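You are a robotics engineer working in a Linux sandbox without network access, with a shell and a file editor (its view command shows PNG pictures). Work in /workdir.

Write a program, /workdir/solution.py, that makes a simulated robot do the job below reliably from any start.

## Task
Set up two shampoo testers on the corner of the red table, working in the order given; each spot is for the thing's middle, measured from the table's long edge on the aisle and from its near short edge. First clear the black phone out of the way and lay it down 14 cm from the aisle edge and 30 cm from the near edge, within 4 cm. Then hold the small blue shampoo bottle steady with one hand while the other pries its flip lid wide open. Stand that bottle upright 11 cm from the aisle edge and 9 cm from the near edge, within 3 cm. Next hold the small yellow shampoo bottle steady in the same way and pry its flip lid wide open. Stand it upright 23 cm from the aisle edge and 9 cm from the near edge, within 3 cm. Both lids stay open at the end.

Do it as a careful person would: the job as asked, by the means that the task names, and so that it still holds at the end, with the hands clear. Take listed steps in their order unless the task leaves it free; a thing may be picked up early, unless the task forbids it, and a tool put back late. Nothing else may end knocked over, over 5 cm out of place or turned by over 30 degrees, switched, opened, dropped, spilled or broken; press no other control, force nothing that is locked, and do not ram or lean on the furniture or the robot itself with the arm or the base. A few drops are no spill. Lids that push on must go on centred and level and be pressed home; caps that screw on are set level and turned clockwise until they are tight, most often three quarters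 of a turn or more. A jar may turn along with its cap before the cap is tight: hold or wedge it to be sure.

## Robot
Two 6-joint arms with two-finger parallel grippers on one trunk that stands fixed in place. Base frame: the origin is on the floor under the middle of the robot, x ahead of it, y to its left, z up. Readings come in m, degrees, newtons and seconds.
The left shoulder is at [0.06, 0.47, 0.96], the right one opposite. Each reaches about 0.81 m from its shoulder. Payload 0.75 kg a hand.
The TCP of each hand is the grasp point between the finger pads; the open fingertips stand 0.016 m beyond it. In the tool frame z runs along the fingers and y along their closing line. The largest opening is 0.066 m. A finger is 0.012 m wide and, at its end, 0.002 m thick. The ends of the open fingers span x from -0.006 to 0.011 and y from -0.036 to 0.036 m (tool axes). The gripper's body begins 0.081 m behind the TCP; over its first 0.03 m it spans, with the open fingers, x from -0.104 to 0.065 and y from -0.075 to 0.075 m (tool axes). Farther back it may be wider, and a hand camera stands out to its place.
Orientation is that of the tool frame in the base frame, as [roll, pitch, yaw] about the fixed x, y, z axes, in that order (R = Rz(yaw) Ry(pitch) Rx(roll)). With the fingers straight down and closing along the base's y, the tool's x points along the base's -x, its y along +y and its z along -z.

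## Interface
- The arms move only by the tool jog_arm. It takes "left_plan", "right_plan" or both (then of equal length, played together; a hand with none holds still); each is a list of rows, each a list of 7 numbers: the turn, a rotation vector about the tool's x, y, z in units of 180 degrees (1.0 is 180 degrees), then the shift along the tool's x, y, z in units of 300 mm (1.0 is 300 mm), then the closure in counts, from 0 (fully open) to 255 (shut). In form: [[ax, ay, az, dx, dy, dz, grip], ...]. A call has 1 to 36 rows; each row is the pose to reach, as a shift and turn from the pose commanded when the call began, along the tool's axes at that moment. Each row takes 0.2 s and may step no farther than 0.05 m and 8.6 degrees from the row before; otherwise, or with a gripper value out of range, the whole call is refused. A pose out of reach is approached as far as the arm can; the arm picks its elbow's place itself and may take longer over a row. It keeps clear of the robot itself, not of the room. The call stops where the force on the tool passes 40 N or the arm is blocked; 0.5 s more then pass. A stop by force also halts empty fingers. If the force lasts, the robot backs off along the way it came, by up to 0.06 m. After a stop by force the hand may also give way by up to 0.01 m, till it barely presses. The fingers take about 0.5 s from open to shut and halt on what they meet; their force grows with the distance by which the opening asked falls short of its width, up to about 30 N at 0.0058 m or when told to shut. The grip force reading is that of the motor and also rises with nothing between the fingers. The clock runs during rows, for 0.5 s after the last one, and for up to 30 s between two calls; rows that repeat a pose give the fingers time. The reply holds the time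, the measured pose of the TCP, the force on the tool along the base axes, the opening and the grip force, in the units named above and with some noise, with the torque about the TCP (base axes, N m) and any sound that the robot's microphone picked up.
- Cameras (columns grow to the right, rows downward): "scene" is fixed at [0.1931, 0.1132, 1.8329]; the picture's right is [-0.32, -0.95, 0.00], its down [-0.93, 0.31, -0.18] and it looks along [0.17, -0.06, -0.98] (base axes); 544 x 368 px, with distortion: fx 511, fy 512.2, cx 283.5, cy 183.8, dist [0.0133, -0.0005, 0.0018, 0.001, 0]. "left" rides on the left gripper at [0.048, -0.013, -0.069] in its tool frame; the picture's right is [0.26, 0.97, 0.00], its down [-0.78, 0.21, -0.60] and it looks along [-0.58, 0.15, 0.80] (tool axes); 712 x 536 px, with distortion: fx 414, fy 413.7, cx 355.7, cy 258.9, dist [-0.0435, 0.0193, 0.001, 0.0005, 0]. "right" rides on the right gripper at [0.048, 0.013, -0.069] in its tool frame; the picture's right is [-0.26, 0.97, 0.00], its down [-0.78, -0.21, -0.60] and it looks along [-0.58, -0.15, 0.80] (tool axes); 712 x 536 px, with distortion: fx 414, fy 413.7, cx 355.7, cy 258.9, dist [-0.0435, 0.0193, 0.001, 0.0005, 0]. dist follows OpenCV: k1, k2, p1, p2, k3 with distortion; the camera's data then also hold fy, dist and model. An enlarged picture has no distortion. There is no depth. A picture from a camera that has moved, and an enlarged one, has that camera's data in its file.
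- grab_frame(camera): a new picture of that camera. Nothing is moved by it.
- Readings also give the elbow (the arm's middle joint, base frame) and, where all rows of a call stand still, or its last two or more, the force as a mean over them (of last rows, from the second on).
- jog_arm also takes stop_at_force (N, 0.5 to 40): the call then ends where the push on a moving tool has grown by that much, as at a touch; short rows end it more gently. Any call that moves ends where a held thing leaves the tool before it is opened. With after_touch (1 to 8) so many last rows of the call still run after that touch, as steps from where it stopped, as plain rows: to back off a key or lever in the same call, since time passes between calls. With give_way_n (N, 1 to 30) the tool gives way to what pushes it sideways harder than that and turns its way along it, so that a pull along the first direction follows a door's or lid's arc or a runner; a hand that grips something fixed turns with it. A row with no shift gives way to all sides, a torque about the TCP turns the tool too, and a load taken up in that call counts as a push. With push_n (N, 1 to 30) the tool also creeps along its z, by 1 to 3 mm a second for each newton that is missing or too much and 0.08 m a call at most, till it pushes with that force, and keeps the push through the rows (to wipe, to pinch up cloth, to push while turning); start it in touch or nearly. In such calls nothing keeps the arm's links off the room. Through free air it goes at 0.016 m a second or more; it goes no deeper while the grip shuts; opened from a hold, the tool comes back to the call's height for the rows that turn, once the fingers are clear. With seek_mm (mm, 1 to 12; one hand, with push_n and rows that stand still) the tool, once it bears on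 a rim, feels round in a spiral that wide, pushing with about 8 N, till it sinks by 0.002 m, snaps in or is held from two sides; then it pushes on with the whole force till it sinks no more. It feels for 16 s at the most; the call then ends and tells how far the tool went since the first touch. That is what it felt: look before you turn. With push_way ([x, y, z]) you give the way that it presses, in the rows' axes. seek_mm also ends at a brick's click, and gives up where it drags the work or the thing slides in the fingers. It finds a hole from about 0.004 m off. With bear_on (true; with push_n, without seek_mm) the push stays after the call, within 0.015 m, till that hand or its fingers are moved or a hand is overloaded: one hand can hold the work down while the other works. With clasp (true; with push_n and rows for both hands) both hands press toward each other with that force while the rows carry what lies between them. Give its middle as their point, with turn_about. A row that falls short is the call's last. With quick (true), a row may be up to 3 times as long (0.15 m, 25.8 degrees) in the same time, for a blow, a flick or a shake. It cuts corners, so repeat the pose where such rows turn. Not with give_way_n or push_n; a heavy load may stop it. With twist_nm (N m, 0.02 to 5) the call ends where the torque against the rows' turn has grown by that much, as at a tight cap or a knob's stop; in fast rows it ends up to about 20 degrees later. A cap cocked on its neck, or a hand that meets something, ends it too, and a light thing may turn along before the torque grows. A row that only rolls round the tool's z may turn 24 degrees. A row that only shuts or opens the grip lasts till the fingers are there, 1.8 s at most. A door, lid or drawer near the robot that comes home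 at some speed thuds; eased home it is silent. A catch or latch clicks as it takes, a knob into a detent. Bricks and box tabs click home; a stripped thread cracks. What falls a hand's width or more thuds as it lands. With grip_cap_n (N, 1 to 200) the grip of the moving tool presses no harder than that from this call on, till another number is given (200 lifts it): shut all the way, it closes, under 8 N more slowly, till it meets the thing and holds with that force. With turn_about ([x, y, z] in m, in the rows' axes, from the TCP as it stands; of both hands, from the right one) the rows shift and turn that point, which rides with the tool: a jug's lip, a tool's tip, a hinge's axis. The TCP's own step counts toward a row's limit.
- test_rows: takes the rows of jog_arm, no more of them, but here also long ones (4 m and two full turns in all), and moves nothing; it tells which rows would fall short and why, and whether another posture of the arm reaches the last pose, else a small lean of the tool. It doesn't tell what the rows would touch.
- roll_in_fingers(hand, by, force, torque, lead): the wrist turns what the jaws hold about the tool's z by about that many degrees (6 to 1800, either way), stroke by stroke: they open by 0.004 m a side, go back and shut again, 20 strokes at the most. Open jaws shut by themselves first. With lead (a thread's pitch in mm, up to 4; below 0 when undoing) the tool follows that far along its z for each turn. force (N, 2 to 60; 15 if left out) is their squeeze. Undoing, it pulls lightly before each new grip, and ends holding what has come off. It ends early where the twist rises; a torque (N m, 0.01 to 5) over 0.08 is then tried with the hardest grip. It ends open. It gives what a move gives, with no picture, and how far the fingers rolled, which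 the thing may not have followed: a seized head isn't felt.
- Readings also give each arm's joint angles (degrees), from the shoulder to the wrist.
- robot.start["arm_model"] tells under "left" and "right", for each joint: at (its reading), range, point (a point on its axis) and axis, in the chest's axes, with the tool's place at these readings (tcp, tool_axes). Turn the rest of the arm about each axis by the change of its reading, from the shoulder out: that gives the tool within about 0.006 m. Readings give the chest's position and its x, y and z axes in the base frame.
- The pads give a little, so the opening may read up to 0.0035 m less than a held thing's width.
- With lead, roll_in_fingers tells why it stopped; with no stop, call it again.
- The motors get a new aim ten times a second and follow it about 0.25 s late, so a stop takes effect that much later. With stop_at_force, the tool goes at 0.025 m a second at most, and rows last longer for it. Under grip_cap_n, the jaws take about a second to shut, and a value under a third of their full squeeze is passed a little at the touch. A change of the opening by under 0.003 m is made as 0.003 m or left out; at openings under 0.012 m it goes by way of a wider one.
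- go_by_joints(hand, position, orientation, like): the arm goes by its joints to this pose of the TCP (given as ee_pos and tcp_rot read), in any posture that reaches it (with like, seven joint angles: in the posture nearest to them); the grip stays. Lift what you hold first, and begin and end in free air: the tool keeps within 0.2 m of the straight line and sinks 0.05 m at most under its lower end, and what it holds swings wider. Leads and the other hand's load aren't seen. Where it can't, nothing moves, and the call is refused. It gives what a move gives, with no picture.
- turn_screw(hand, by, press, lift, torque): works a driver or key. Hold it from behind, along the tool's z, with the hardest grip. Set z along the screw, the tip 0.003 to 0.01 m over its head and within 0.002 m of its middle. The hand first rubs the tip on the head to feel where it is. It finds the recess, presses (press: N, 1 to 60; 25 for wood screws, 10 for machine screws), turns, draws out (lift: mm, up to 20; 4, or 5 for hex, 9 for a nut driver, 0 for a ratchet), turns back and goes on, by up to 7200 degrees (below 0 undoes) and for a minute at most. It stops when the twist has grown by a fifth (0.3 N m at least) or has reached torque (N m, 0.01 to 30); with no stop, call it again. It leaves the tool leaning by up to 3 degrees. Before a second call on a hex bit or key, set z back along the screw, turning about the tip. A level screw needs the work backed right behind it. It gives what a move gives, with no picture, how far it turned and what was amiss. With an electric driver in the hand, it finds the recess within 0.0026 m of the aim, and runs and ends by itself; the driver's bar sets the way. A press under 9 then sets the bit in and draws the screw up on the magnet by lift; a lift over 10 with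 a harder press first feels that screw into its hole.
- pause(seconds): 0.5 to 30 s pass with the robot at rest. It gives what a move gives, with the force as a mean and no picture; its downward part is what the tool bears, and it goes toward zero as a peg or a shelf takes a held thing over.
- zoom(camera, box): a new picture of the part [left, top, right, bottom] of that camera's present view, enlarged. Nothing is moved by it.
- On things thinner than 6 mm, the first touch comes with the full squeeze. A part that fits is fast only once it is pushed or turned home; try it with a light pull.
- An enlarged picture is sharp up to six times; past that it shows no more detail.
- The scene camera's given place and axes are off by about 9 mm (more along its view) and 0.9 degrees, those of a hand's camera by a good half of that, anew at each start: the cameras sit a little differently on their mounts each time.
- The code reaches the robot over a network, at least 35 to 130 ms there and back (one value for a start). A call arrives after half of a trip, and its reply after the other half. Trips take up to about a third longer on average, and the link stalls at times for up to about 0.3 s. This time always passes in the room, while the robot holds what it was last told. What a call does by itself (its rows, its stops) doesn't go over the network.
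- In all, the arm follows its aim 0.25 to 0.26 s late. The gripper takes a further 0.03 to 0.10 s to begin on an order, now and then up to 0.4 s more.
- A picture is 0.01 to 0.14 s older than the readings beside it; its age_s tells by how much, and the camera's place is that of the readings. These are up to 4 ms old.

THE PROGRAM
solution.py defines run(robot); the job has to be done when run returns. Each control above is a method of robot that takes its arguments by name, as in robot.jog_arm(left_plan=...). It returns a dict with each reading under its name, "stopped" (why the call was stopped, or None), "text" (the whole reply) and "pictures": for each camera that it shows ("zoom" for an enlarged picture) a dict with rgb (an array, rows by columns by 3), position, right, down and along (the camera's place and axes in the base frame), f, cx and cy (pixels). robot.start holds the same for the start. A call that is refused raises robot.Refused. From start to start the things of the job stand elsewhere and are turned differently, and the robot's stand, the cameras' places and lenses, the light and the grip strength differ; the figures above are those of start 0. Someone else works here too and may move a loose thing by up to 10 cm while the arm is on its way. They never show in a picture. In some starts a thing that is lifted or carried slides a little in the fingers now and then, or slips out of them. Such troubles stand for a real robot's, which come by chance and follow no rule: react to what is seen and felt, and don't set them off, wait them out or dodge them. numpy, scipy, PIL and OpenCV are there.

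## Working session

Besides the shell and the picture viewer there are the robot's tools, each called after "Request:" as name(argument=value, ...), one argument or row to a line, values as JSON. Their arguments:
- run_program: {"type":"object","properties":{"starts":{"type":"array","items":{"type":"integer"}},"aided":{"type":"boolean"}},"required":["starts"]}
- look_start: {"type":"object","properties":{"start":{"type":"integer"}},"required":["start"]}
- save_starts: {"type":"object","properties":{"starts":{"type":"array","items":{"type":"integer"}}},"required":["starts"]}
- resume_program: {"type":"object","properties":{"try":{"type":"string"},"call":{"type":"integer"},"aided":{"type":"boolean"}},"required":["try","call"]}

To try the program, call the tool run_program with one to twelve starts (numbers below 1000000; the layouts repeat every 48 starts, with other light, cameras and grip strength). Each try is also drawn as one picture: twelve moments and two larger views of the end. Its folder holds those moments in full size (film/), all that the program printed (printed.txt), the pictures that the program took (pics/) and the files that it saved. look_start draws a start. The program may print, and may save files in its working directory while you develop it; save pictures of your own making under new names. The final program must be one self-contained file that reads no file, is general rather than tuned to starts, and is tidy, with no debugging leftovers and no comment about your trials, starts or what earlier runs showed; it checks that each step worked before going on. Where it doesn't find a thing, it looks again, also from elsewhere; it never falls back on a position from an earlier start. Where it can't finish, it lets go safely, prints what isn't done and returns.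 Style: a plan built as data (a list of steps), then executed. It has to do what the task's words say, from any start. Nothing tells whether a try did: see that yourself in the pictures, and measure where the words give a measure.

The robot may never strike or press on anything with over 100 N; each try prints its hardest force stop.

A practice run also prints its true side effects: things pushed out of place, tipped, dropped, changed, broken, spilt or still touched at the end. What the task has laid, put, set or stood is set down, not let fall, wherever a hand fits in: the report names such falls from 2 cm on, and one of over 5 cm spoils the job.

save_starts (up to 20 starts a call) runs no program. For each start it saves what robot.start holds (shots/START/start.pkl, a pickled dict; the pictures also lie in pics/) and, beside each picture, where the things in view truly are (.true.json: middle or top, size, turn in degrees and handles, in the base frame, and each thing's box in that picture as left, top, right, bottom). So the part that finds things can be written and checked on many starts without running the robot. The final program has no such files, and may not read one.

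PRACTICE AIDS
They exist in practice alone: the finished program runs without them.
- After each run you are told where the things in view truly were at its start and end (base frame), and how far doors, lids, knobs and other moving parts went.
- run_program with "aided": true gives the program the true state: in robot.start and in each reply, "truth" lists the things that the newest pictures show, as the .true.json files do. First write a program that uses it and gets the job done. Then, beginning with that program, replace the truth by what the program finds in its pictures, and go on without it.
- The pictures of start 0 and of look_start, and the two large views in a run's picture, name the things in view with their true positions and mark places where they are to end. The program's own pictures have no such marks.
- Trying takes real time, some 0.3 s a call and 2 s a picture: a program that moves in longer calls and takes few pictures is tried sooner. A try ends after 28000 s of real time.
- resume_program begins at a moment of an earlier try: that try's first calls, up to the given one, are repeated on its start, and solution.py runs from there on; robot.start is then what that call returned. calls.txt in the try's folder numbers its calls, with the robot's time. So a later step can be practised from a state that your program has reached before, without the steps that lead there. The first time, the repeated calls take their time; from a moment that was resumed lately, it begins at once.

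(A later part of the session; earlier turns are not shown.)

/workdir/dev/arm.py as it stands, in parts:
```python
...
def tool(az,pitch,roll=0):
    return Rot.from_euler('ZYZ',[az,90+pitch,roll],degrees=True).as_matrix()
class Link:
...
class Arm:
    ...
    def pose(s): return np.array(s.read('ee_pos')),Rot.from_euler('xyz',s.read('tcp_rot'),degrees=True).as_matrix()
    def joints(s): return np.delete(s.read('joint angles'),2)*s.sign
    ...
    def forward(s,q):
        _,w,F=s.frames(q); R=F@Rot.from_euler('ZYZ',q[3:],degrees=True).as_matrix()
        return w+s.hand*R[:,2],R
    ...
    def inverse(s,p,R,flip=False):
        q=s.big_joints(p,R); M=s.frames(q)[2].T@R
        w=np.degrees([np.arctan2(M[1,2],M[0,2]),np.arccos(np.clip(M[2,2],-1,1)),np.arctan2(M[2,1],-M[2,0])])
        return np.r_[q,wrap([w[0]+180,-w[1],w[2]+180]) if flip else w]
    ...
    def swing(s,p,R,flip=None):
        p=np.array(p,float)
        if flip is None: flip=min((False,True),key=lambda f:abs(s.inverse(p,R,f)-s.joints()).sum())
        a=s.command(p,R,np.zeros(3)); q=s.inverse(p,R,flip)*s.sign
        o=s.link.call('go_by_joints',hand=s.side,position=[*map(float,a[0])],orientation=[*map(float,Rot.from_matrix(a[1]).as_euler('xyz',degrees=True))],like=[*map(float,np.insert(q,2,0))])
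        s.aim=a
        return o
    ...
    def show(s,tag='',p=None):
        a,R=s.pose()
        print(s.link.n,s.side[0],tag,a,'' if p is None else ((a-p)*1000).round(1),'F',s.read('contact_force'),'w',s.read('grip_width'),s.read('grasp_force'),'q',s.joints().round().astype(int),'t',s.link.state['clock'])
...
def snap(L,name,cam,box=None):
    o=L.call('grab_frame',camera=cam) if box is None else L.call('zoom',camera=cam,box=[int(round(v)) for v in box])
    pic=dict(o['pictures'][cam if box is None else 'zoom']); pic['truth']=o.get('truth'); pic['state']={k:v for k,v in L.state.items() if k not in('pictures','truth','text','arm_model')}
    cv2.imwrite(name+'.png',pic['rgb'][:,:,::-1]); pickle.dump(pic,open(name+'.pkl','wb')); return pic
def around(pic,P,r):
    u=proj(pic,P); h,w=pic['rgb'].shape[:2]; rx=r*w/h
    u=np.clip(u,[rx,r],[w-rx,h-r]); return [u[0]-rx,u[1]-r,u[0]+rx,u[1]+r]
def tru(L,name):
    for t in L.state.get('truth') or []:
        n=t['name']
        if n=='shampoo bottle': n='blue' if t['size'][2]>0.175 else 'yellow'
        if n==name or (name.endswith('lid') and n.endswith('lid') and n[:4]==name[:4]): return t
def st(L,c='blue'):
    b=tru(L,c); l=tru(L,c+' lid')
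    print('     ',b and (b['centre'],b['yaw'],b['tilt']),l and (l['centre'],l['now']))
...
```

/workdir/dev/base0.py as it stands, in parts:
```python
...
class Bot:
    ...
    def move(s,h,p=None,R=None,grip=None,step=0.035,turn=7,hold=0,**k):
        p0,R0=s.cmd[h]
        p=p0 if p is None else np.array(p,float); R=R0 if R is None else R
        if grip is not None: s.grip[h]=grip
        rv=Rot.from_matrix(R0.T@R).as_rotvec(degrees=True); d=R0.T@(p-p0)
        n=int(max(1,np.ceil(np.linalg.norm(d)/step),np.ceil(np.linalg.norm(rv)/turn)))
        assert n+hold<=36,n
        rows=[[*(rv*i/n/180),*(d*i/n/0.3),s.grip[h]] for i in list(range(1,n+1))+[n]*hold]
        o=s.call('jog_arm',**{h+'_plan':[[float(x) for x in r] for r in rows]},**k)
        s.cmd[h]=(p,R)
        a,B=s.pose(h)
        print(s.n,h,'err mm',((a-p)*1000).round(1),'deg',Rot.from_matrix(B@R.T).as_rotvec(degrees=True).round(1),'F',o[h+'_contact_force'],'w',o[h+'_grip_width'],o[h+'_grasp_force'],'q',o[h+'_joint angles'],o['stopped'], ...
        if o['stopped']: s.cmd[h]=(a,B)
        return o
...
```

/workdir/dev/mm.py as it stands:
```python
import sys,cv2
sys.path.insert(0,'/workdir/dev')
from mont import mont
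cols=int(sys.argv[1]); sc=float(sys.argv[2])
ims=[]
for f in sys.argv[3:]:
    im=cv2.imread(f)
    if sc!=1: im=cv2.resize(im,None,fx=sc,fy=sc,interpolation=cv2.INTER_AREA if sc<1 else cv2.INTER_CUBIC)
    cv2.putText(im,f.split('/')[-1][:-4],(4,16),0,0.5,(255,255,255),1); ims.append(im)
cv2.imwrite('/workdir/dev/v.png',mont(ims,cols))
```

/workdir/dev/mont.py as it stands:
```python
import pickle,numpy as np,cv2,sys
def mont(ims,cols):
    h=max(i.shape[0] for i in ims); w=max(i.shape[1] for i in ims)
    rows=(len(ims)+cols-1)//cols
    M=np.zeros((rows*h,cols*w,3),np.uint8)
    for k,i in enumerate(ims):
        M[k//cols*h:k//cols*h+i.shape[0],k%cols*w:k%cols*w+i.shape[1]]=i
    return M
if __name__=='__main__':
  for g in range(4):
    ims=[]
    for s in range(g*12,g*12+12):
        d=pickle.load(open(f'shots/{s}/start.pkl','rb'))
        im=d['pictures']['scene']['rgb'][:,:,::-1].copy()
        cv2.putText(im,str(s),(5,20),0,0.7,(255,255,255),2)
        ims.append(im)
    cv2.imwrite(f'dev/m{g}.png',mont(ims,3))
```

View /workdir/dev/v.png

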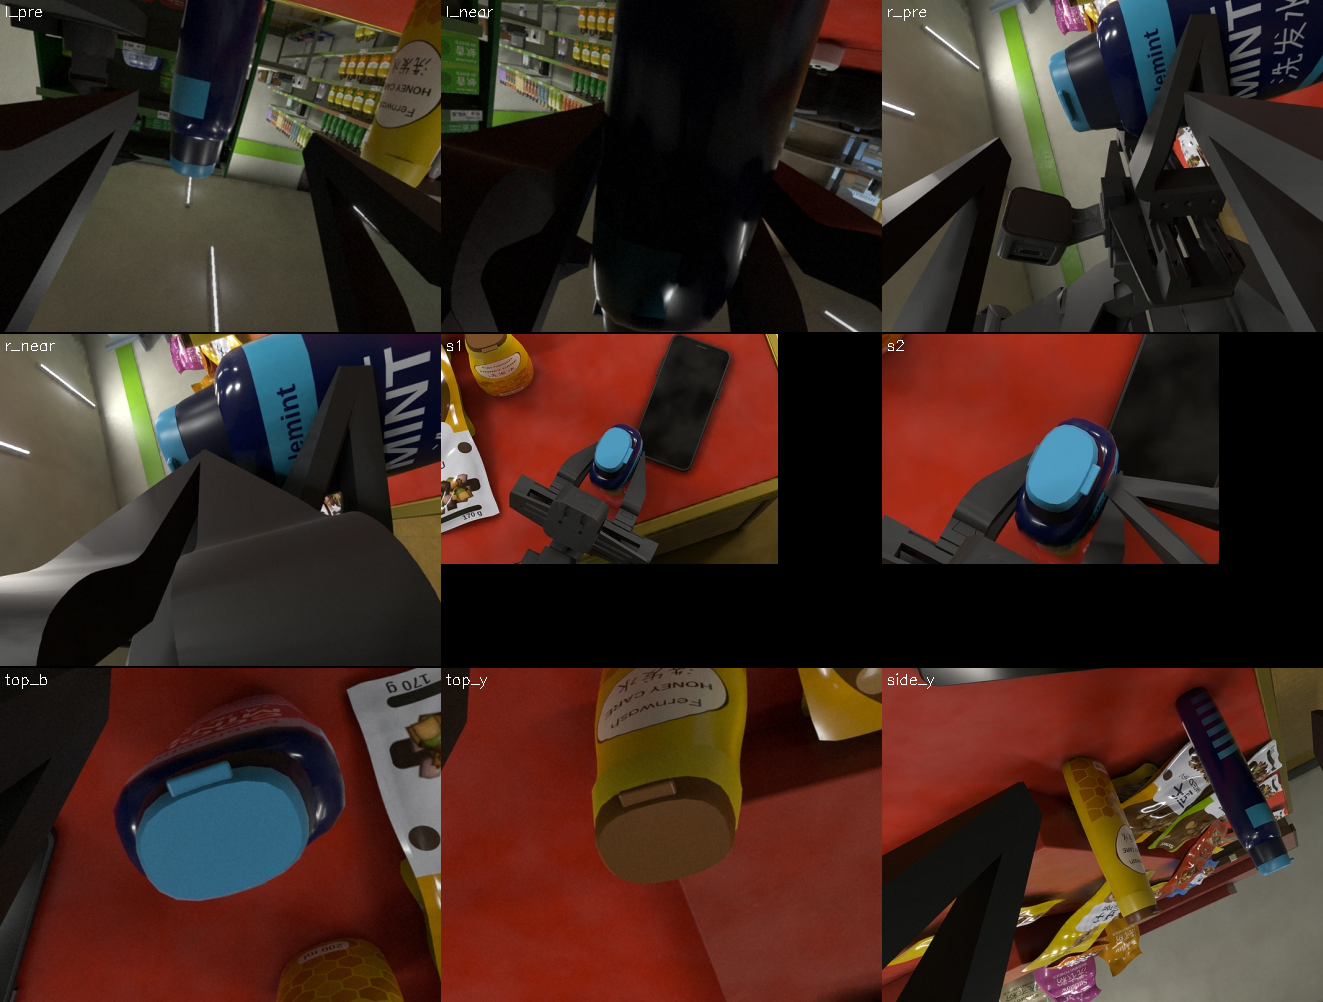

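```bash
cd /workdir; cat dev/arm.py > solution.py; cat >> solution.py <<'EOF'

def run(robot):
    L=Link(robot); A={s:Arm(L,s) for s in('left','right')}
    rng=np.random.default_rng(5)
    mount={}
    for s,a in A.items():
        pic=robot.start['pictures'][s]; p,R=a.pose(); mount[s]=(R.T@(pic['position']-p),R.T@pic['along'])
    park={'left':([.28,.56,1.06],tool(0,88)),'right':([.30,-.44,1.06],tool(0,88))}
    for s,a in A.items(): a.swing(*park[s])
    pic=snap(L,'scene','scene'); T={n:tru(L,n) for n in('blue','yellow','black phone')}
    C=np.mean([t['centre'] for t in T.values() if t],0); C[2]=.80
    snap(L,'scene_z','scene',around(pic,C,100))
    for s,a in A.items():
        cand=[]
        while len(cand)<12:
            az=rng.uniform(-100,10) if s=='left' else rng.uniform(-10,100)
            R=tool(az,rng.uniform(35,100),rng.choice([0,0,-90,90,180])+rng.uniform(-25,25))
            p=C+rng.uniform(-.03,.03,3)-rng.uniform(.3,.42)*(R@mount[s][1])-R@mount[s][0]
            flip=bool(rng.random()<.25)
            q=a.inverse(p,R,flip)
            if np.linalg.norm(a.forward(q)[0]-p)>1e-3 or p[2]<1.02 or p[0]<.24 or q[2]<25: continue
            qq=q*a.sign
            if (qq<a.limits[:,0]+12).any() or (qq>a.limits[:,1]-12).any() or abs(q[4])<15: continue
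            if (p+R@[-.1,0,-.1])[2]<1.03 or (p+R@[.07,0,-.1])[2]<1.03: continue
            cand.append((p,R,flip,q))
        for i in range(12):
            cand.sort(key=lambda c:abs(c[3]-a.joints()).max()); p,R,flip,q=cand.pop(0)
            try: o=a.swing(p,R,flip)
            except robot.Refused as e: print('refused',str(e)[:100]); continue
            snap(L,f'{s}{i:02d}',s)
        a.swing(*park[s]); a.show()
EOF
```

```text
(no output)
```

Request:
run_program(
  starts=[0,2,3],
  aided=true,
)

```text
start 0: the program ran to its end; ended at 57 s after 54 calls; force stops 0; side effects: none; picture: runs/012_start0/film.png
truly, at the start (base frame, m): black phone middle [0.429, -0.018, 0.754], turned -129.0 degrees; red table front corner top [0.58, 0.01, 0.75], turned -90.0 degrees; shampoo bottle middle [0.38, 0.165, 0.84], turned -90.0 degrees; blue shampoo flip lid middle [0.38, 0.165, 0.935], turned to -0.0 degrees (shut 0.0, open 150.0); shampoo bottle middle [0.52, 0.165, 0.835], turned -90.0 degrees; yellow shampoo flip lid middle [0.52, 0.165, 0.925], turned to -0.0 degrees (shut 0.0, open 150.0); snack pouch middle [0.47, 0.302, 0.783], turned -90.0 degrees; snack pouch middle [0.436, 0.472, 0.786], turned -89.0 degrees; black phone side key middle [0.425, -0.064, 0.754], slid to -0.0 (shut 0.0, open 0.001); small snack pouch middle [0.521, 0.299, 0.76], turned -90.0 degrees; black phone volume key middle [0.478, -0.009, 0.754], slid to -0.0 (shut 0.0, open 0.001); small snack pouch middle [0.521, 0.469, 0.765], turned -90.0 degrees
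truly, at the end (base frame, m): black phone middle [0.429, -0.018, 0.754], turned -129.0 degrees; red table front corner top [0.58, 0.01, 0.75], turned -90.0 degrees; shampoo bottle middle [0.38, 0.165, 0.84], turned -90.0 degrees; blue shampoo flip lid middle [0.38, 0.165, 0.935], turned to -0.0 degrees (shut 0.0, open 150.0); shampoo bottle middle [0.52, 0.165, 0.835], turned -90.0 degrees; yellow shampoo flip lid middle [0.52, 0.165, 0.925], turned to -0.0 degrees (shut 0.0, open 150.0); snack pouch middle [0.436, 0.472, 0.786], turned -89.0 degrees; snack pouch middle [0.412, 0.65, 0.766], turned -88.0 degrees; snack pouch middle [0.555, 0.675, 0.827], turned -90.0 degrees; small snack pouch middle [0.521, 0.469, 0.765], turned -90.0 degrees; snack pouch middle [0.47, 0.302, 0.783], turned -90.0 degrees
truly, parts that move: blue shampoo flip lid turns from 0 (shut) to 150 (open) degrees: -0 at the start, -0 to -0 on the way, -0 at the end; yellow shampoo flip lid turns from 0 (shut) to 150 (open) degrees: -0 at the start, -0 to -0 on the way, -0 at the end; black phone side key slides from 0 (shut) to 1 (open) mm: -0 at the start, -0 to -0 on the way, -0 at the end; black phone volume key slides from 0 (shut) to 1 (open) mm: -0 at the start, -0 to -0 on the way, -0 at the end; controller small key slides from 0 (shut) to 2 (open) mm: -0 at the start, -0 to -0 on the way, -0 at the end; controller thumb stick turns from -20 (shut) to 20 (open) degrees: 0 at the start, 0 to 0 on the way, 0 at the end; controller key slides from 0 (shut) to 2 (open) mm: -0 at the start, -0 to -0 on the way, -0 at the end
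29 l  [0.2841 0.5602 1.0595]  F [13.3, 3.5, 5.2] w 0.066 0.1 q [ 23 -23 113  -1  88  23] t 34.3
54 r  [ 0.3036 -0.4395  1.0588]  F [13.2, 3.2, 3.6] w 0.066 0.0 q [  8 -23 113   0  88   7] t 57.4

start 2: the program ran to its end; ended at 62 s after 54 calls; force stops 0; side effects: none; picture: runs/012_start2/film.png
truly, at the start (base frame, m): black phone middle [0.491, -0.146, 0.754], turned -86.0 degrees; red table front corner top [0.58, -0.04, 0.75], turned -90.0 degrees; shampoo bottle middle [0.466, 0.044, 0.84], turned -90.0 degrees; blue shampoo flip lid middle [0.466, 0.044, 0.935], turned to -0.0 degrees (shut 0.0, open 150.0); shampoo bottle middle [0.547, 0.062, 0.835], turned 44.0 degrees; yellow shampoo flip lid middle [0.547, 0.062, 0.925], turned to -0.0 degrees (shut 0.0, open 150.0); snack pouch middle [0.47, 0.252, 0.783], turned -90.0 degrees; black phone volume key middle [0.52, -0.106, 0.754], slid to -0.0 (shut 0.0, open 0.001); small snack pouch middle [0.521, 0.249, 0.76], turned -90.0 degrees
truly, at the end (base frame, m): black phone middle [0.491, -0.146, 0.754], turned -86.0 degrees; red table front corner top [0.58, -0.04, 0.75], turned -90.0 degrees; shampoo bottle middle [0.466, 0.044, 0.84], turned -90.0 degrees; blue shampoo flip lid middle [0.466, 0.044, 0.935], turned to -0.0 degrees (shut 0.0, open 150.0); shampoo bottle middle [0.547, 0.062, 0.835], turned 44.0 degrees; yellow shampoo flip lid middle [0.547, 0.062, 0.925], turned to -0.0 degrees (shut 0.0, open 150.0); snack pouch middle [0.412, 0.6, 0.766], turned -88.0 degrees; snack pouch middle [0.436, 0.422, 0.786], turned -89.0 degrees; snack pouch middle [0.555, 0.625, 0.827], turned -90.0 degrees; small snack pouch middle [0.521, 0.419, 0.765], turned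 -90.0 degrees
truly, parts that move: blue shampoo flip lid turns from 0 (shut) to 150 (open) degrees: -0 at the start, -0 to -0 on the way, -0 at the end; yellow shampoo flip lid turns from 0 (shut) to 150 (open) degrees: -0 at the start, -0 to -0 on the way, -0 at the end; black phone volume key slides from 0 (shut) to 1 (open) mm: -0 at the start, -0 to -0 on the way, -0 at the end; controller small key slides from 0 (shut) to 2 (open) mm: -0 at the start, -0 to -0 on the way, -0 at the end; controller thumb stick turns from -20 (shut) to 20 (open) degrees: 0 at the start, 0 to 0 on the way, 0 at the end; controller key slides from 0 (shut) to 2 (open) mm: -0 at the start, -0 to -0 on the way, -0 at the end; black phone side key slides from 0 (shut) to 1 (open) mm: -0 at the start, -0 to -0 on the way, -0 at the end
29 l  [0.2848 0.5603 1.0599]  F [12.9, 4.3, 5.4] w 0.0659 0.1 q [ 22 -23 113  -1  88  22] t 31.7
54 r  [ 0.3036 -0.4395  1.0586]  F [10.1, 2.5, 3.1] w 0.0659 0.0 q [  8 -23 113   0  88   7] t 62.2

start 3: the program ran to its end; ended at 54 s after 54 calls; force stops 0; side effects: none; picture: runs/012_start3/film.png
truly, at the start (base frame, m): black phone middle [0.452, -0.013, 0.754], turned -104.0 degrees; red table front corner top [0.53, 0.06, 0.75], turned -90.0 degrees; shampoo bottle middle [0.291, 0.075, 0.84], turned -90.0 degrees; blue shampoo flip lid middle [0.291, 0.075, 0.935], turned to -0.0 degrees (shut 0.0, open 150.0); shampoo bottle middle [0.406, 0.171, 0.835], turned 17.0 degrees; yellow shampoo flip lid middle [0.406, 0.171, 0.925], turned to -0.0 degrees (shut 0.0, open 150.0); black phone side key middle [0.468, -0.056, 0.754], slid to -0.0 (shut 0.0, open 0.001); snack pouch middle [0.42, 0.352, 0.783], turned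 -90.0 degrees; black phone volume key middle [0.492, 0.016, 0.754], slid to -0.0 (shut 0.0, open 0.001); small snack pouch middle [0.471, 0.349, 0.76], turned -90.0 degrees
truly, at the end (base frame, m): black phone middle [0.452, -0.013, 0.754], turned -104.0 degrees; red table front corner top [0.53, 0.06, 0.75], turned -90.0 degrees; shampoo bottle middle [0.291, 0.075, 0.84], turned -90.0 degrees; blue shampoo flip lid middle [0.291, 0.075, 0.935], turned to -0.0 degrees (shut 0.0, open 150.0); shampoo bottle middle [0.406, 0.171, 0.835], turned 17.0 degrees; yellow shampoo flip lid middle [0.406, 0.171, 0.925], turned to -0.0 degrees (shut 0.0, open 150.0); snack pouch middle [0.386, 0.522, 0.786], turned -89.0 degrees; small snack pouch middle [0.471, 0.519, 0.765], turned -90.0 degrees; snack pouch middle [0.505, 0.725, 0.827], turned -90.0 degrees; snack pouch middle [0.42, 0.352, 0.783], turned -90.0 degrees; small snack pouch middle [0.471, 0.349, 0.76], turned -90.0 degrees
truly, parts that move: blue shampoo flip lid turns from 0 (shut) to 150 (open) degrees: -0 at the start, -0 to -0 on the way, -0 at the end; yellow shampoo flip lid turns from 0 (shut) to 150 (open) degrees: -0 at the start, -0 to -0 on the way, -0 at the end; black phone side key slides from 0 (shut) to 1 (open) mm: -0 at the start, -0 to -0 on the way, -0 at the end; black phone volume key slides from 0 (shut) to 1 (open) mm: -0 at the start, -0 to -0 on the way, -0 at the end; controller small key slides from 0 (shut) to 2 (open) mm: -0 at the start, -0 to -0 on the way, -0 at the end; controller key slides from 0 (shut) to 2 (open) mm: -0 at the start, -0 to -0 on the way, -0 at the end; controller thumb stick turns from -20 (shut) to 20 (open) degrees: 0 at the start, 0 to 0 on the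 way, 0 at the end
29 l  [0.2841 0.5604 1.0602]  F [11.1, 3.9, 4.5] w 0.066 0.0 q [ 23 -24 113  -1  88  23] t 32.5
54 r  [ 0.3045 -0.4391  1.0592]  F [12.5, 3.0, 5.7] w 0.066 0.1 q [  7 -22 113   0  88   7] t 54.1
```

```bash
ls /workdir/runs
```

```text
002_start1
005_start0
006_start1
007_start0
008_start0
009_start0
010_start0
011_start0
012_start0
012_start2
012_start3
```

```bash
cd /workdir; python3 dev/mm.py 4 0.48 runs/012_start2/{left00,left02,left04,left06,right01,right03,right05,right07}.png runs/012_start3/{left01,left05,right02,right06}.png
```

```text
(no output)
```

View /workdir/dev/v.png

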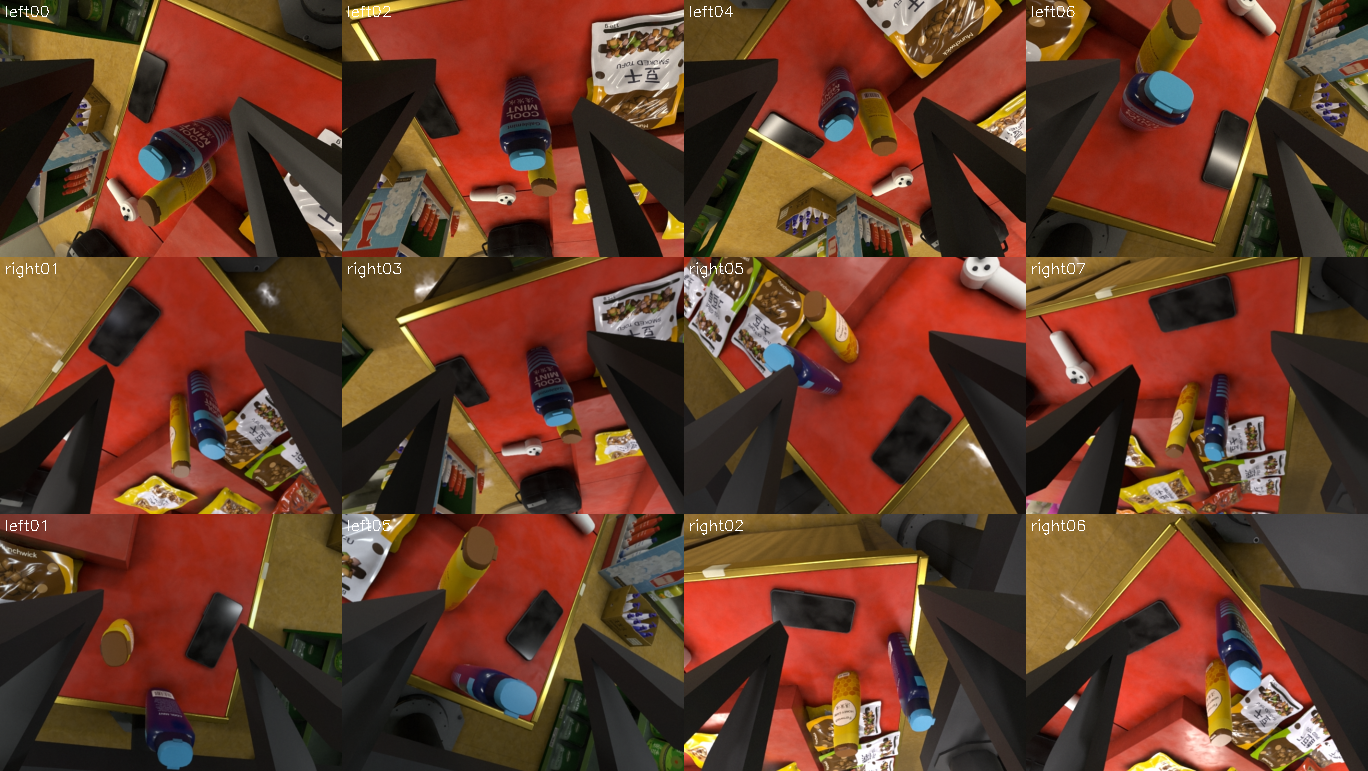

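```bash
cd /workdir; cat > dev/vis.py <<'EOF'
import numpy as np, cv2, pickle
from scipy.spatial.transform import Rotation as Rot
np.set_printoptions(precision=4,suppress=True,linewidth=170)
def rv(v): return cv2.Rodrigues(np.radians(np.asarray(v,float)))[0]
def ring(a,b,z,n=2.8,k=24):
    t=np.arange(k)*2*np.pi/k; c,s=np.cos(t),np.sin(t)
    return np.c_[a*np.sign(c)*abs(c)**(2/n),b*np.sign(s)*abs(s)**(2/n),np.full(k,z)]
def box(xs,ys,zs): return np.array([[x,y,z] for x in xs for y in ys for z in zs],float)
COL={'table':(160,40,30),'phone':(28,28,28),'navy':(22,22,55),'cyan':(75,155,195),'yellow':(170,130,15),'brown':(110,70,35),'finger':(35,35,35)}
KIND=list(COL)
def tint(rgb):
    f=np.log(np.asarray(rgb,np.float32)+8)
    return np.stack([f[...,0]-f[...,1],f[...,2]-f[...,1],0.35*f.mean(-1)],-1)
class View:
    def __init__(s,pic):
        s.pic=pic; s.rgb=cv2.GaussianBlur(pic['rgb'].astype(np.float32),(0,0),0.8)
        s.R=np.array([pic['right'],pic['down'],pic['along']]).T; s.t=np.array(pic['position'])
        s.f=np.array([pic['f'],pic.get('fy',pic['f'])]); s.c=np.array([pic['cx'],pic['cy']]); s.dist=np.array(pic.get('dist',np.zeros(5)))
        s.h,s.w=s.rgb.shape[:2]
    def project(s,C):
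        a=C[...,:2]/np.maximum(C[...,2:],1e-3); r=np.minimum((a*a).sum(-1,keepdims=True),1.6); k1,k2,p1,p2,_=s.dist
        b=a*(1+k1*r+k2*r*r+2*(a@[p2,p1])[...,None])+r*[p2,p1]
        return b*s.f+s.c
def outline(view,parts,step=5):
    label=np.full((view.h,view.w),-1,np.int16); rows=[]; first=np.cumsum([0]+[len(v) for _,v in parts])
    order=np.argsort([-np.inf if k=='table' else -np.linalg.norm(v.mean(0)) for k,v in parts]); owner=label.copy()
    for n in order:
        kind,v=parts[n]
        if v[:,2].min()<0.005: continue
        u=view.project(v)
        if len(v)==2: a,b=[0],[1]
        else:
            a=cv2.convexHull(u.astype(np.float32),returnPoints=False)[:,0]; b=np.roll(a,-1)
            poly=np.round(np.clip(u[a],-2e4,2e4)*8).astype(np.int32)
            cv2.fillConvexPoly(label,poly,KIND.index(kind),shift=3); cv2.fillConvexPoly(owner,poly,int(n),shift=3)
        run=np.r_[0,np.cumsum(np.linalg.norm(u[b]-u[a],axis=1))]; at=np.arange(step/2,min(run[-1],6000),step)
        e=np.searchsorted(run,at)-1; t=(at-run[e])/(run[e+1]-run[e]); i,j=np.take(a,e),np.take(b,e)
        t=t*v[i,2]/(t*v[i,2]+(1-t)*v[j,2])
        rows.append(np.c_[i+first[n],j+first[n],t,np.full(len(t),KIND.index(kind)),np.full(len(t),n)])
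    r=np.concatenate(rows); i,j,t,kind,part=r[:,0].astype(int),r[:,1].astype(int),r[:,2:3],r[:,3].astype(int),r[:,4].astype(int)
    V=np.concatenate([v for _,v in parts]); u=view.project(V[i]*(1-t)+V[j]*t)
    d=view.project(V[i]*(1-t-.01)+V[j]*(t+.01))-u; nrm=np.c_[d[:,1],-d[:,0]]/(np.linalg.norm(d,axis=1,keepdims=True)+1e-9)
    ok=((u>4)&(u<[view.w-5,view.h-5])).all(1)
    def at(img,k):
        p=np.clip(np.round(u+k*nrm).astype(int),0,[view.w-1,view.h-1]); return img[p[:,1],p[:,0]]
    rank=np.r_[np.argsort(order),-1]
    line=kind==0
    ok&=np.where(line,(at(label,-3)<0)&(at(label,3)<0),(at(label,-1.5)==kind)&(at(label,2)!=kind)&(rank[at(owner,2)]<rank[part]))
    fing=KIND.index('finger'); near=cv2.dilate((label==fing).astype(np.uint8),np.ones((13,13),np.uint8))
    ok&=(kind==fing)|(at(near,0)==0)
    return dict(i=i[ok],j=j[ok],t=t[ok],kind=kind[ok],part=part[ok],u=u[ok],n=nrm[ok],label=label)
def profiles(view,o,span):
    d=np.arange(-span-4,span+5); tang=o['n'][:,::-1]*[1,-1]; rgb=0
    for k in(-1.5,0,1.5):
        p=(o['u'][:,None]+d[None,:,None]*o['n'][:,None]+k*tang[:,None]).astype(np.float32)
        rgb=rgb+cv2.remap(view.rgb,p[...,0],p[...,1],cv2.INTER_LINEAR,borderMode=cv2.BORDER_REPLICATE)/3
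    far=np.linalg.norm(tint(rgb)-tint([COL[k] for k in KIND])[o['kind']][:,None],axis=2)
    g=np.linalg.norm(rgb[:,2:]-rgb[:,:-2],axis=2)
    mid,lo,hi=g[:,3:-3],g[:,2:-4],g[:,4:-2]
    peak=(mid>=lo)&(mid>hi); where=d[4:-4]+np.where(peak,0.5*(lo-hi)/np.minimum(lo+hi-2*mid,-1e-6),0)
    inside,outside=far[:,1:-7],far[:,7:-1]
    level=rgb[:,4:-4].mean(2)+25
    strength=peak*np.clip(mid/level/0.12-0.25,0,1)*np.clip((outside-inside)/0.25+0.1,0,1)/(1+(inside/0.7)**4)
    return where,strength
def fit(view,scene,x0,info,spans=(40,24,14,8,5,4),start=None,noise=1.0,step=5,hvec=None):
    x=np.array(x0 if start is None else start,float); h=0.02/np.sqrt(np.diag(info)) if hvec is None else hvec
    for span in spans:
        parts=scene(x); o=outline(view,parts,step)
        if len(o['u'])<10: return x,info,None
        where,strength=profiles(view,o,span)
        def px(x):
            V=np.concatenate([v for _,v in scene(x)]); return ((view.project(V[o['i']]*(1-o['t'])+V[o['j']]*o['t'])-o['u'])*o['n']).sum(1)
        J=np.stack([px(x+e)/e.sum() for e in np.diag(h)],1); dx=np.zeros(len(x))
        for sig in np.geomspace(span/2,max(span/6,0.8),8):
            pred=J@dx; w=strength*np.exp(-0.5*((where-pred[:,None])/sig)**2); tot=w.sum(1)
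            target=(w*where).sum(1)/(tot+1e-9); W=tot/(tot+0.15); k=W/(9*max(sig,noise)**2)
            H=J.T@(J*k[:,None]); dx=np.linalg.solve(H+info,J.T@(k*target)-info@(x-x0))
        x=x+dx
    o.update(W=W,res=target-J@dx,J=J,k=k)
    return x,info+H,o
def draw(view,o,gamma=.7):
    im=(255*(view.pic['rgb'][:,:,::-1]/255.)**gamma).astype(np.uint8).copy()
    if o is not None:
        for u,w in zip(o['u'],o['W']): cv2.circle(im,tuple(np.round(u*8).astype(int)),9,(0,255,0) if w>.5 else (255,0,255),-1,cv2.LINE_AA,3)
    return im
EOF
cat > dev/shape.py <<'EOF'
from vis import *
# bottle frame: x wide axis, tab toward -y
SH={'blue':dict(rings=[(0,.0275,.0165),(.04,.030,.018),(.09,.033,.0195),(.135,.035,.02),(.150,.032,.019),(.162,.0215,.0155)],top=.18,body='navy',lid='cyan'),
    'yellow':dict(rings=[(0,.029,.018),(.03,.033,.02),(.07,.032,.0195),(.11,.028,.018),(.14,.024,.0165),(.152,.0215,.0155)],top=.17,body='yellow',lid='brown')}
def bottle(sh,lid=(.021,.015,.0205,.0145,2.8),n=2.8):
    R=[ring(a,b,z,n) for z,a,b in sh['rings']]+[ring(lid[0],lid[1],sh['top'],lid[4])]
    P=[(sh['body'],np.r_[a,b]) for a,b in zip(R,R[1:])]
    P.append((sh['lid'],np.r_[R[-1],ring(lid[2],lid[3],sh['top']+.01,lid[4])]))
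    P.append((sh['lid'],box((-.008,.008),(-.019,-.014),(sh['top']+.0055,sh['top']+.0085))))
    return P
def phone(r=.01):
    t=np.radians(np.arange(0,91,22.5)); q=np.c_[.037-r+r*np.cos(t),.077-r+r*np.sin(t)]
    q=np.concatenate([q*[a,b] for a in(1,-1) for b in(1,-1)])
    return [('phone',np.concatenate([np.c_[q,np.full(len(q),z)] for z in(0.001,.008)]))]
def table(trim=.012,z=0.):
    a=np.linspace(trim,.47,7); P=[]
    for s,e in zip(a,a[1:]): P+=[('table',np.array([[e,trim,z],[s,trim,z]])),('table',np.array([[trim,s,z],[trim,e,z]]))]
    return P
FING=[(.016,-.0035,.0085,0,.0025),(-.034,-.022,.017,.004,.021),(-.06,-.032,.0215,.006,.031)]
def fingers(width,F=FING):
    return [('finger',np.array([[x,sg*(width/2+y),z] for z,x0,x1,y0,y1 in F[:2] for x in(x0,x1) for y in(y0,y1)])) for sg in(1,-1)]
def place(P,R,t): return [(k,v@R.T+t) for k,v in P]
def truth_of(T):
    o={}
    for t in T or []:
        if t['name']=='shampoo bottle': o['blue' if t['size'][2]>.175 else 'yellow']=np.r_[t['centre'][:2],t['yaw']]
        if t['name']=='black phone': o['phone']=np.r_[t['centre'][:2],t['yaw']]
        if t['name'].startswith('red table'): o['table']=np.r_[np.array(t['top'][:2])-[.29,.17],0]
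    return o
def start_truth(s):
    import json; o={}
    for c in('scene','left','right'): o.update(truth_of(json.load(open(f'/workdir/shots/{s%48}/pics/000_{c}.true.json'))['things']))
    return o
EOF
cat > dev/t1.py <<'EOF'
import sys,glob,time; sys.path.insert(0,'dev')
from shape import *
from mont import mont
ims=[]
for s in [2]:
  T=start_truth(s); print(T)
  M={'blue':bottle(SH['blue']),'yellow':bottle(SH['yellow']),'phone':phone(),'table':table()}
  W=[p for k in M for p in place(M[k],rv([0,0,T[k][2]]),np.r_[T[k][:2],.75])]
  for f in ['left00','left04','left06','right01','right05','right07']:
    pic=pickle.load(open(f'runs/012_start{s}/{f}.pkl','rb')); v=View(pic); side=f[:-2]; st=pic['state']
    p=np.array(st[side+'_ee_pos']); R=Rot.from_euler('xyz',st[side+'_tcp_rot'],degrees=True).as_matrix()
    Rm,tm=R.T@v.R,R.T@(v.t-p); F=fingers(st[side+'_grip_width'])
    def scene(x):
        Rt,pt=rv(x[3:6])@R,p+x[:3]; Rc,tc=rv(x[9:12])@Rm,tm+x[6:9]
        Rw,tw=Rt@Rc,pt+Rt@tc
        return place(W,Rw.T,-Rw.T@tw)+place(F,Rc.T,-Rc.T@tc)
    sig=np.array([.006]*3+[3]*3+[.004]*3+[.4]*3); t=time.time()
    x,I,o=fit(v,scene,np.zeros(12),np.diag(sig**-2.))
    print(f,(x[:3]*1000).round(1),x[3:6].round(1),(x[6:9]*1000).round(1),x[9:].round(1),o['W'].mean().round(2),round(time.time()-t,2))
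    ims.append(cv2.resize(draw(v,o),None,fx=.66,fy=.66,interpolation=cv2.INTER_AREA))
cv2.imwrite('dev/v.png',mont(ims,3))
EOF
python3 dev/t1.py
```

```text
{'phone': array([  0.491,  -0.146, -86.   ]), 'table': array([ 0.29, -0.21,  0.  ]), 'blue': array([  0.466,   0.044, -90.   ]), 'yellow': array([ 0.547,  0.062, 44.   ])}
left00 [-8.5  5.1  3.4] [ 1.3 -1.3 -0.7] [-6.4  3.3  3.9] [-0.6  0.3 -0.2] 0.41 0.09
left04 [-1.7  1.5 12.3] [ 0.8 -2.8 -0.6] [-6.7  4.5  7.1] [ 0.1  1.3 -0.4] 0.5 0.07
left06 [-1.4 -7.3 11.9] [ 0.3 -0.4 -1.2] [-6.   4.4  2.6] [0.6 0.9 0.2] 0.41 0.08
right01 [-2.  -2.4 15.2] [ 0.3  1.4 -1.5] [-2.4 -3.4  5.7] [-0.1  1.4 -0.1] 0.48 0.08
right05 [ 4.5 -6.4  7.5] [ 1.2  2.7 -0.3] [-1.1 -2.1  6.8] [-0.3  1.  -0.1] 0.44 0.08
right07 [-0.9 -6.5 15. ] [ 1.   1.7 -1.3] [-1.9 -3.7  5.9] [-0.   1.2 -0.1] 0.5 0.08
```

View /workdir/dev/v.png

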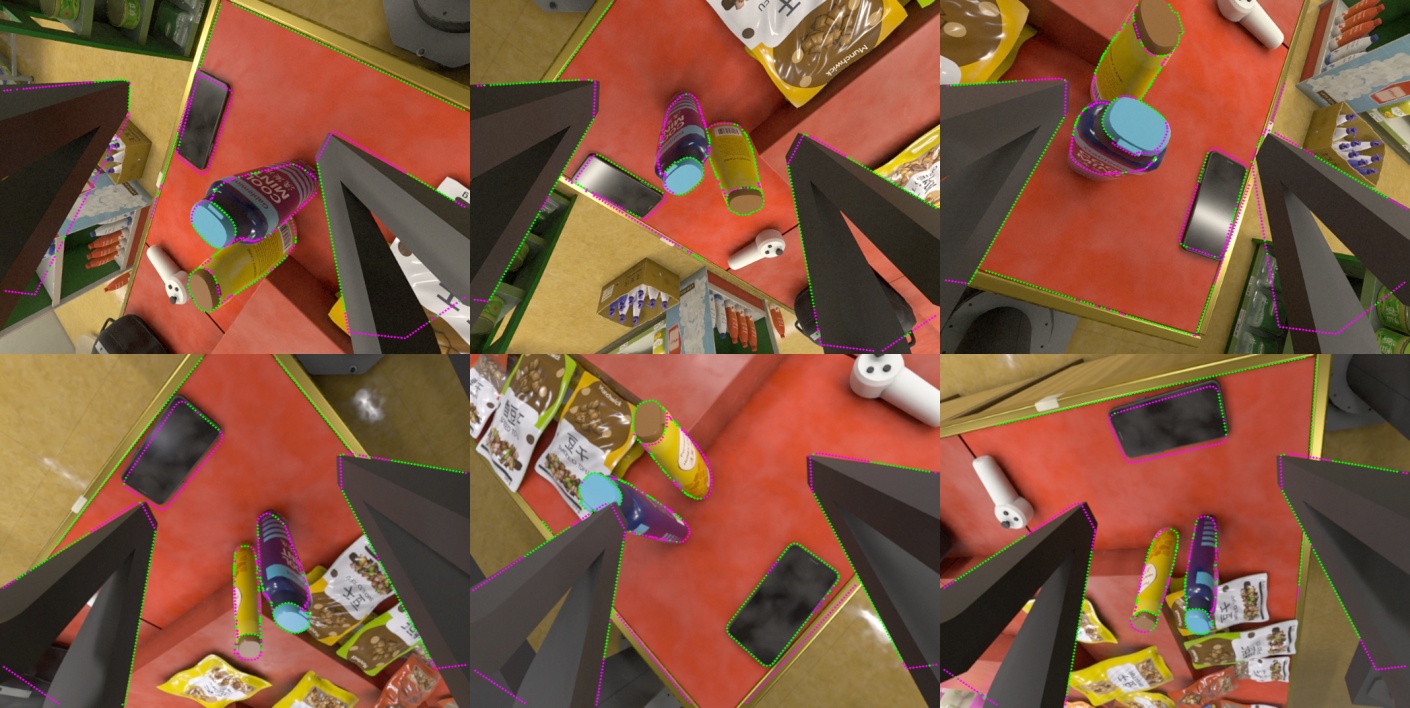

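```bash
cd /workdir; cat > dev/bundle.py <<'EOF'
import sys,glob,time; sys.path.insert(0,'/workdir/dev')
from shape import *
from mont import mont
ZB=[0,.004,.04,.08,.11,.13,.142,.150,.157,.162]; ZY=[0,.004,.025,.05,.08,.11,.13,.145,.152]
P0={}; S0={}
def add(k,v,s): P0[k]=np.array(v,float); S0[k]=np.ones(len(v))*s
for c,Z in(('blue',ZB),('yellow',ZY)):
    r=np.array(SH[c]['rings']); add(c+'a',np.interp(Z,r[:,0],r[:,1]),.003); add(c+'b',np.interp(Z,r[:,0],r[:,2]),.002); add(c+'n',[2.8],.5)
    add(c+'lid',[.021,.015,.0205,.0145,2.8],[.002]*4+[.5])
    add(c+'tab',[.008,-.019,.0055,.0085],.001)
add('trim',[.01,.01,0.],[.006,.006,.003]); add('phone',[.01],.003)
import os
if os.path.exists('/workdir/dev/shape.pkl'): START=pickle.load(open('/workdir/dev/shape.pkl','rb'))
else: START=P0
KEYS=list(P0); CUT=np.cumsum([0]+[len(P0[k]) for k in KEYS])
def unpack(g): return {k:g[a:b] for k,a,b in zip(KEYS,CUT,CUT[1:])}
def pack(P): return np.concatenate([P[k] for k in KEYS])
def models(P):
    M={}
    for c,Z in(('blue',ZB),('yellow',ZY)):
        sh=dict(SH[c],rings=list(zip(Z,P[c+'a'],P[c+'b']))); M[c]=bottle(sh,P[c+'lid'],P[c+'n'][0]); t=P[c+'tab']
        M[c][-1]=(sh['lid'],box((-t[0],t[0]),(t[1],-.014),sh['top']+t[2:]))
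    M['phone']=phone(P['phone'][0]); tu,tv,z=P['trim']; a=np.linspace(.02,.47,7); M['table']=[]
    for s,e in zip(a,a[1:]): M['table']+=[('table',np.array([[e,tv,z],[s,tv,z]])),('table',np.array([[tu,s,z],[tu,e,z]]))]
    return M
def world(M,T): return [p for k in M for p in place(M[k],rv([0,0,T[k][2]]),np.r_[T[k][:2],.75])]
BIG=[(.020,-.008,.013,-.004,.007),(-.06,-.04,.03,.0,.04)]
def load(f):
    pic=pickle.load(open(f,'rb')); v=View(pic); s=int(f.split('_start')[1].split('/')[0]); v.T=start_truth(s); v.name=f; v.s=s
    st=pic['state']; v.side=None
    for side in('left','right'):
        p=np.array(st[side+'_ee_pos'])
        if np.linalg.norm(p-v.t)<.1:
            v.side=side; v.p=p; v.Rt=Rot.from_euler('xyz',st[side+'_tcp_rot'],degrees=True).as_matrix(); v.q=np.delete(st[side+'_joint angles'],2)
    v.F=[] if v.side is None else place(fingers(st[v.side+'_grip_width'],BIG),v.R.T@v.Rt,v.R.T@(v.p-v.t))
    return v
def scene(v,W,x):
    R,t=rv(x[3:6])@v.R,v.t+x[:3]
    return place(W,R.T,-R.T@t)+v.F
import vis
_out=vis.outline
def nofing(view,parts,step=5):
    o=_out(view,parts,step); k=o['kind']!=KIND.index('finger')
    return {a:(b[k] if a!='label' else b) for a,b in o.items()}
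vis.outline=nofing
if __name__=='__main__':
    files=sorted(glob.glob('runs/012_start*/[lr]*.pkl'))+['runs/007_start0/%s.pkl'%n for n in 'top top2 top_b top_y side side_b side_y sb sy sc sp'.split()]+['runs/009_start0/%s.pkl'%n for n in 'side side2 side_b side_y front'.split()]+sorted(glob.glob('runs/012_start*/scene_z.pkl'))
    V=[load(f) for f in files]; g0=pack(P0); gs=pack(S0); g=pack(START); sig=np.array([.01]*3+[3]*3); I=np.diag(sig**-2.)
    X=pickle.load(open('dev/poses.pkl','rb')) if os.path.exists('dev/poses.pkl') else {}
    for it in range(int(sys.argv[1])):
        M=models(unpack(g)); Mh=[models(unpack(g+e)) for e in np.diag(gs*.02)]; A=np.diag(gs**-2.); b=-A@(g-g0); q=[]; cache={}
        for v in V:
            if v.s not in cache: cache[v.s]=(world(M,v.T),[np.concatenate([p for _,p in world(m,v.T)]) for m in Mh])
            W,Wh=cache[v.s]; z=v.f[0]/414
            best=None
            tries=[(X.get(v.name),(8,6,5))] if v.name in X else []
            if it==0: tries+=[(None,tuple(int(k*min(z,2.5)) for k in(50,30,18,10,6,4)))]
            for st,sp in tries:
                x,H,o=fit(v,lambda x:scene(v,W,x),np.zeros(6),I,spans=sp,start=st)
                if o is not None and(best is None or o['W'].sum()>best[2]['W'].sum()): best=(x,H,o)
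            x,H,o=best; X[v.name]=x; v.o=o; v.q_=o['W'].mean(); q.append(v.q_)
            if v.q_<.3: continue
            R,t=rv(x[3:6])@v.R,v.t+x[:3]
            def px(Vw): C=((Vw[o['i']]*(1-o['t'])+Vw[o['j']]*o['t'])-t)@R; return (v.project(C)*o['n']).sum(1)
            p0=px(np.concatenate([p for _,p in W])); Jg=np.stack([(px(w)-p0)/h for w,h in zip(Wh,gs*.02)],1)
            Jl=o['J']; k=o['k']/max(1,z/1.5)**2; Hll=Jl.T@(Jl*k[:,None])+I; Hgl=Jg.T@(Jl*k[:,None])
            A+=Jg.T@(Jg*k[:,None])-Hgl@np.linalg.solve(Hll,Hgl.T); b+=Jg.T@(k*o['res'])-Hgl@np.linalg.solve(Hll,Jl.T@(k*o['res'])-I@x)
        g=g+1.3*np.linalg.solve(A,b); print(it,np.mean(q).round(3),np.sort(q)[:6].round(2),flush=True)
    P=unpack(g); Sd=unpack(np.sqrt(np.diag(np.linalg.inv(A))))
    for k in P: print(k,(P[k]*1000).round(1),'+-',(Sd[k]*1000).round(1).max())
    pickle.dump(P,open('dev/shape.pkl','wb')); pickle.dump(X,open('dev/poses.pkl','wb'))
    pickle.dump([dict(name=v.name,s=v.s,side=v.side,x=X[v.name],R=v.R,t=v.t,q=getattr(v,'q',None),p=getattr(v,'p',None),Rt=getattr(v,'Rt',None),w=v.q_) for v in V],open('dev/camposes.pkl','wb'))
    sel=[v for v in V if any(n in v.name for n in('start2/left06','start2/right07','top_b','top_y','009_start0/side_b','009_start0/side_y'))]
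    cv2.imwrite('dev/v.png',mont([cv2.resize(draw(v,v.o),None,fx=.7,fy=.7,interpolation=cv2.INTER_AREA) for v in sel],3))
EOF
time python3 dev/bundle.py 10
```

```text
0 0.48 [0.37 0.38 0.39 0.39 0.39 0.4 ]
1 0.509 [0.39 0.4  0.41 0.41 0.42 0.43]
2 0.545 [0.41 0.41 0.45 0.46 0.47 0.47]
3 0.582 [0.42 0.45 0.48 0.49 0.49 0.49]
4 0.607 [0.42 0.44 0.47 0.48 0.51 0.52]
5 0.624 [0.43 0.45 0.47 0.47 0.52 0.53]
6 0.632 [0.44 0.45 0.45 0.46 0.53 0.54]
7 0.643 [0.44 0.44 0.45 0.45 0.55 0.55]
8 0.651 [0.43 0.44 0.45 0.47 0.55 0.55]
9 0.658 [0.41 0.45 0.46 0.48 0.55 0.56]
bluea [25.7 26.9 29.3 31.8 33.8 34.8 34.5 34.7 31.5 24.4] +- 0.7
blueb [13.  14.6 18.6 19.2 19.5 19.8 19.6 19.4 18.9 16.6] +- 0.6
bluen [3075.2] +- 49.8
bluelid [  22.5   15.5   20.4   13.6 2528.5] +- 61.4
bluetab [  7.8 -18.    6.4   7.9] +- 0.5
yellowa [28.1 30.3 32.7 33.1 31.6 28.3 25.1 24.1 24.6] +- 0.6
yellowb [18.2 19.6 20.2 20.1 20.1 19.7 18.2 17.2 17.9] +- 0.4
yellown [2242.9] +- 36.7
yellowlid [  20.8   15.1   18.9   13.2 2669.2] +- 85.1
yellowtab [  7.9 -18.    5.6   7.6] +- 0.4
trim [20.5 20.6 -1.2] +- 0.2
phone [12.6] +- 0.3
real	0m36.751s
user	1m10.593s
sys	0m0.700s
```

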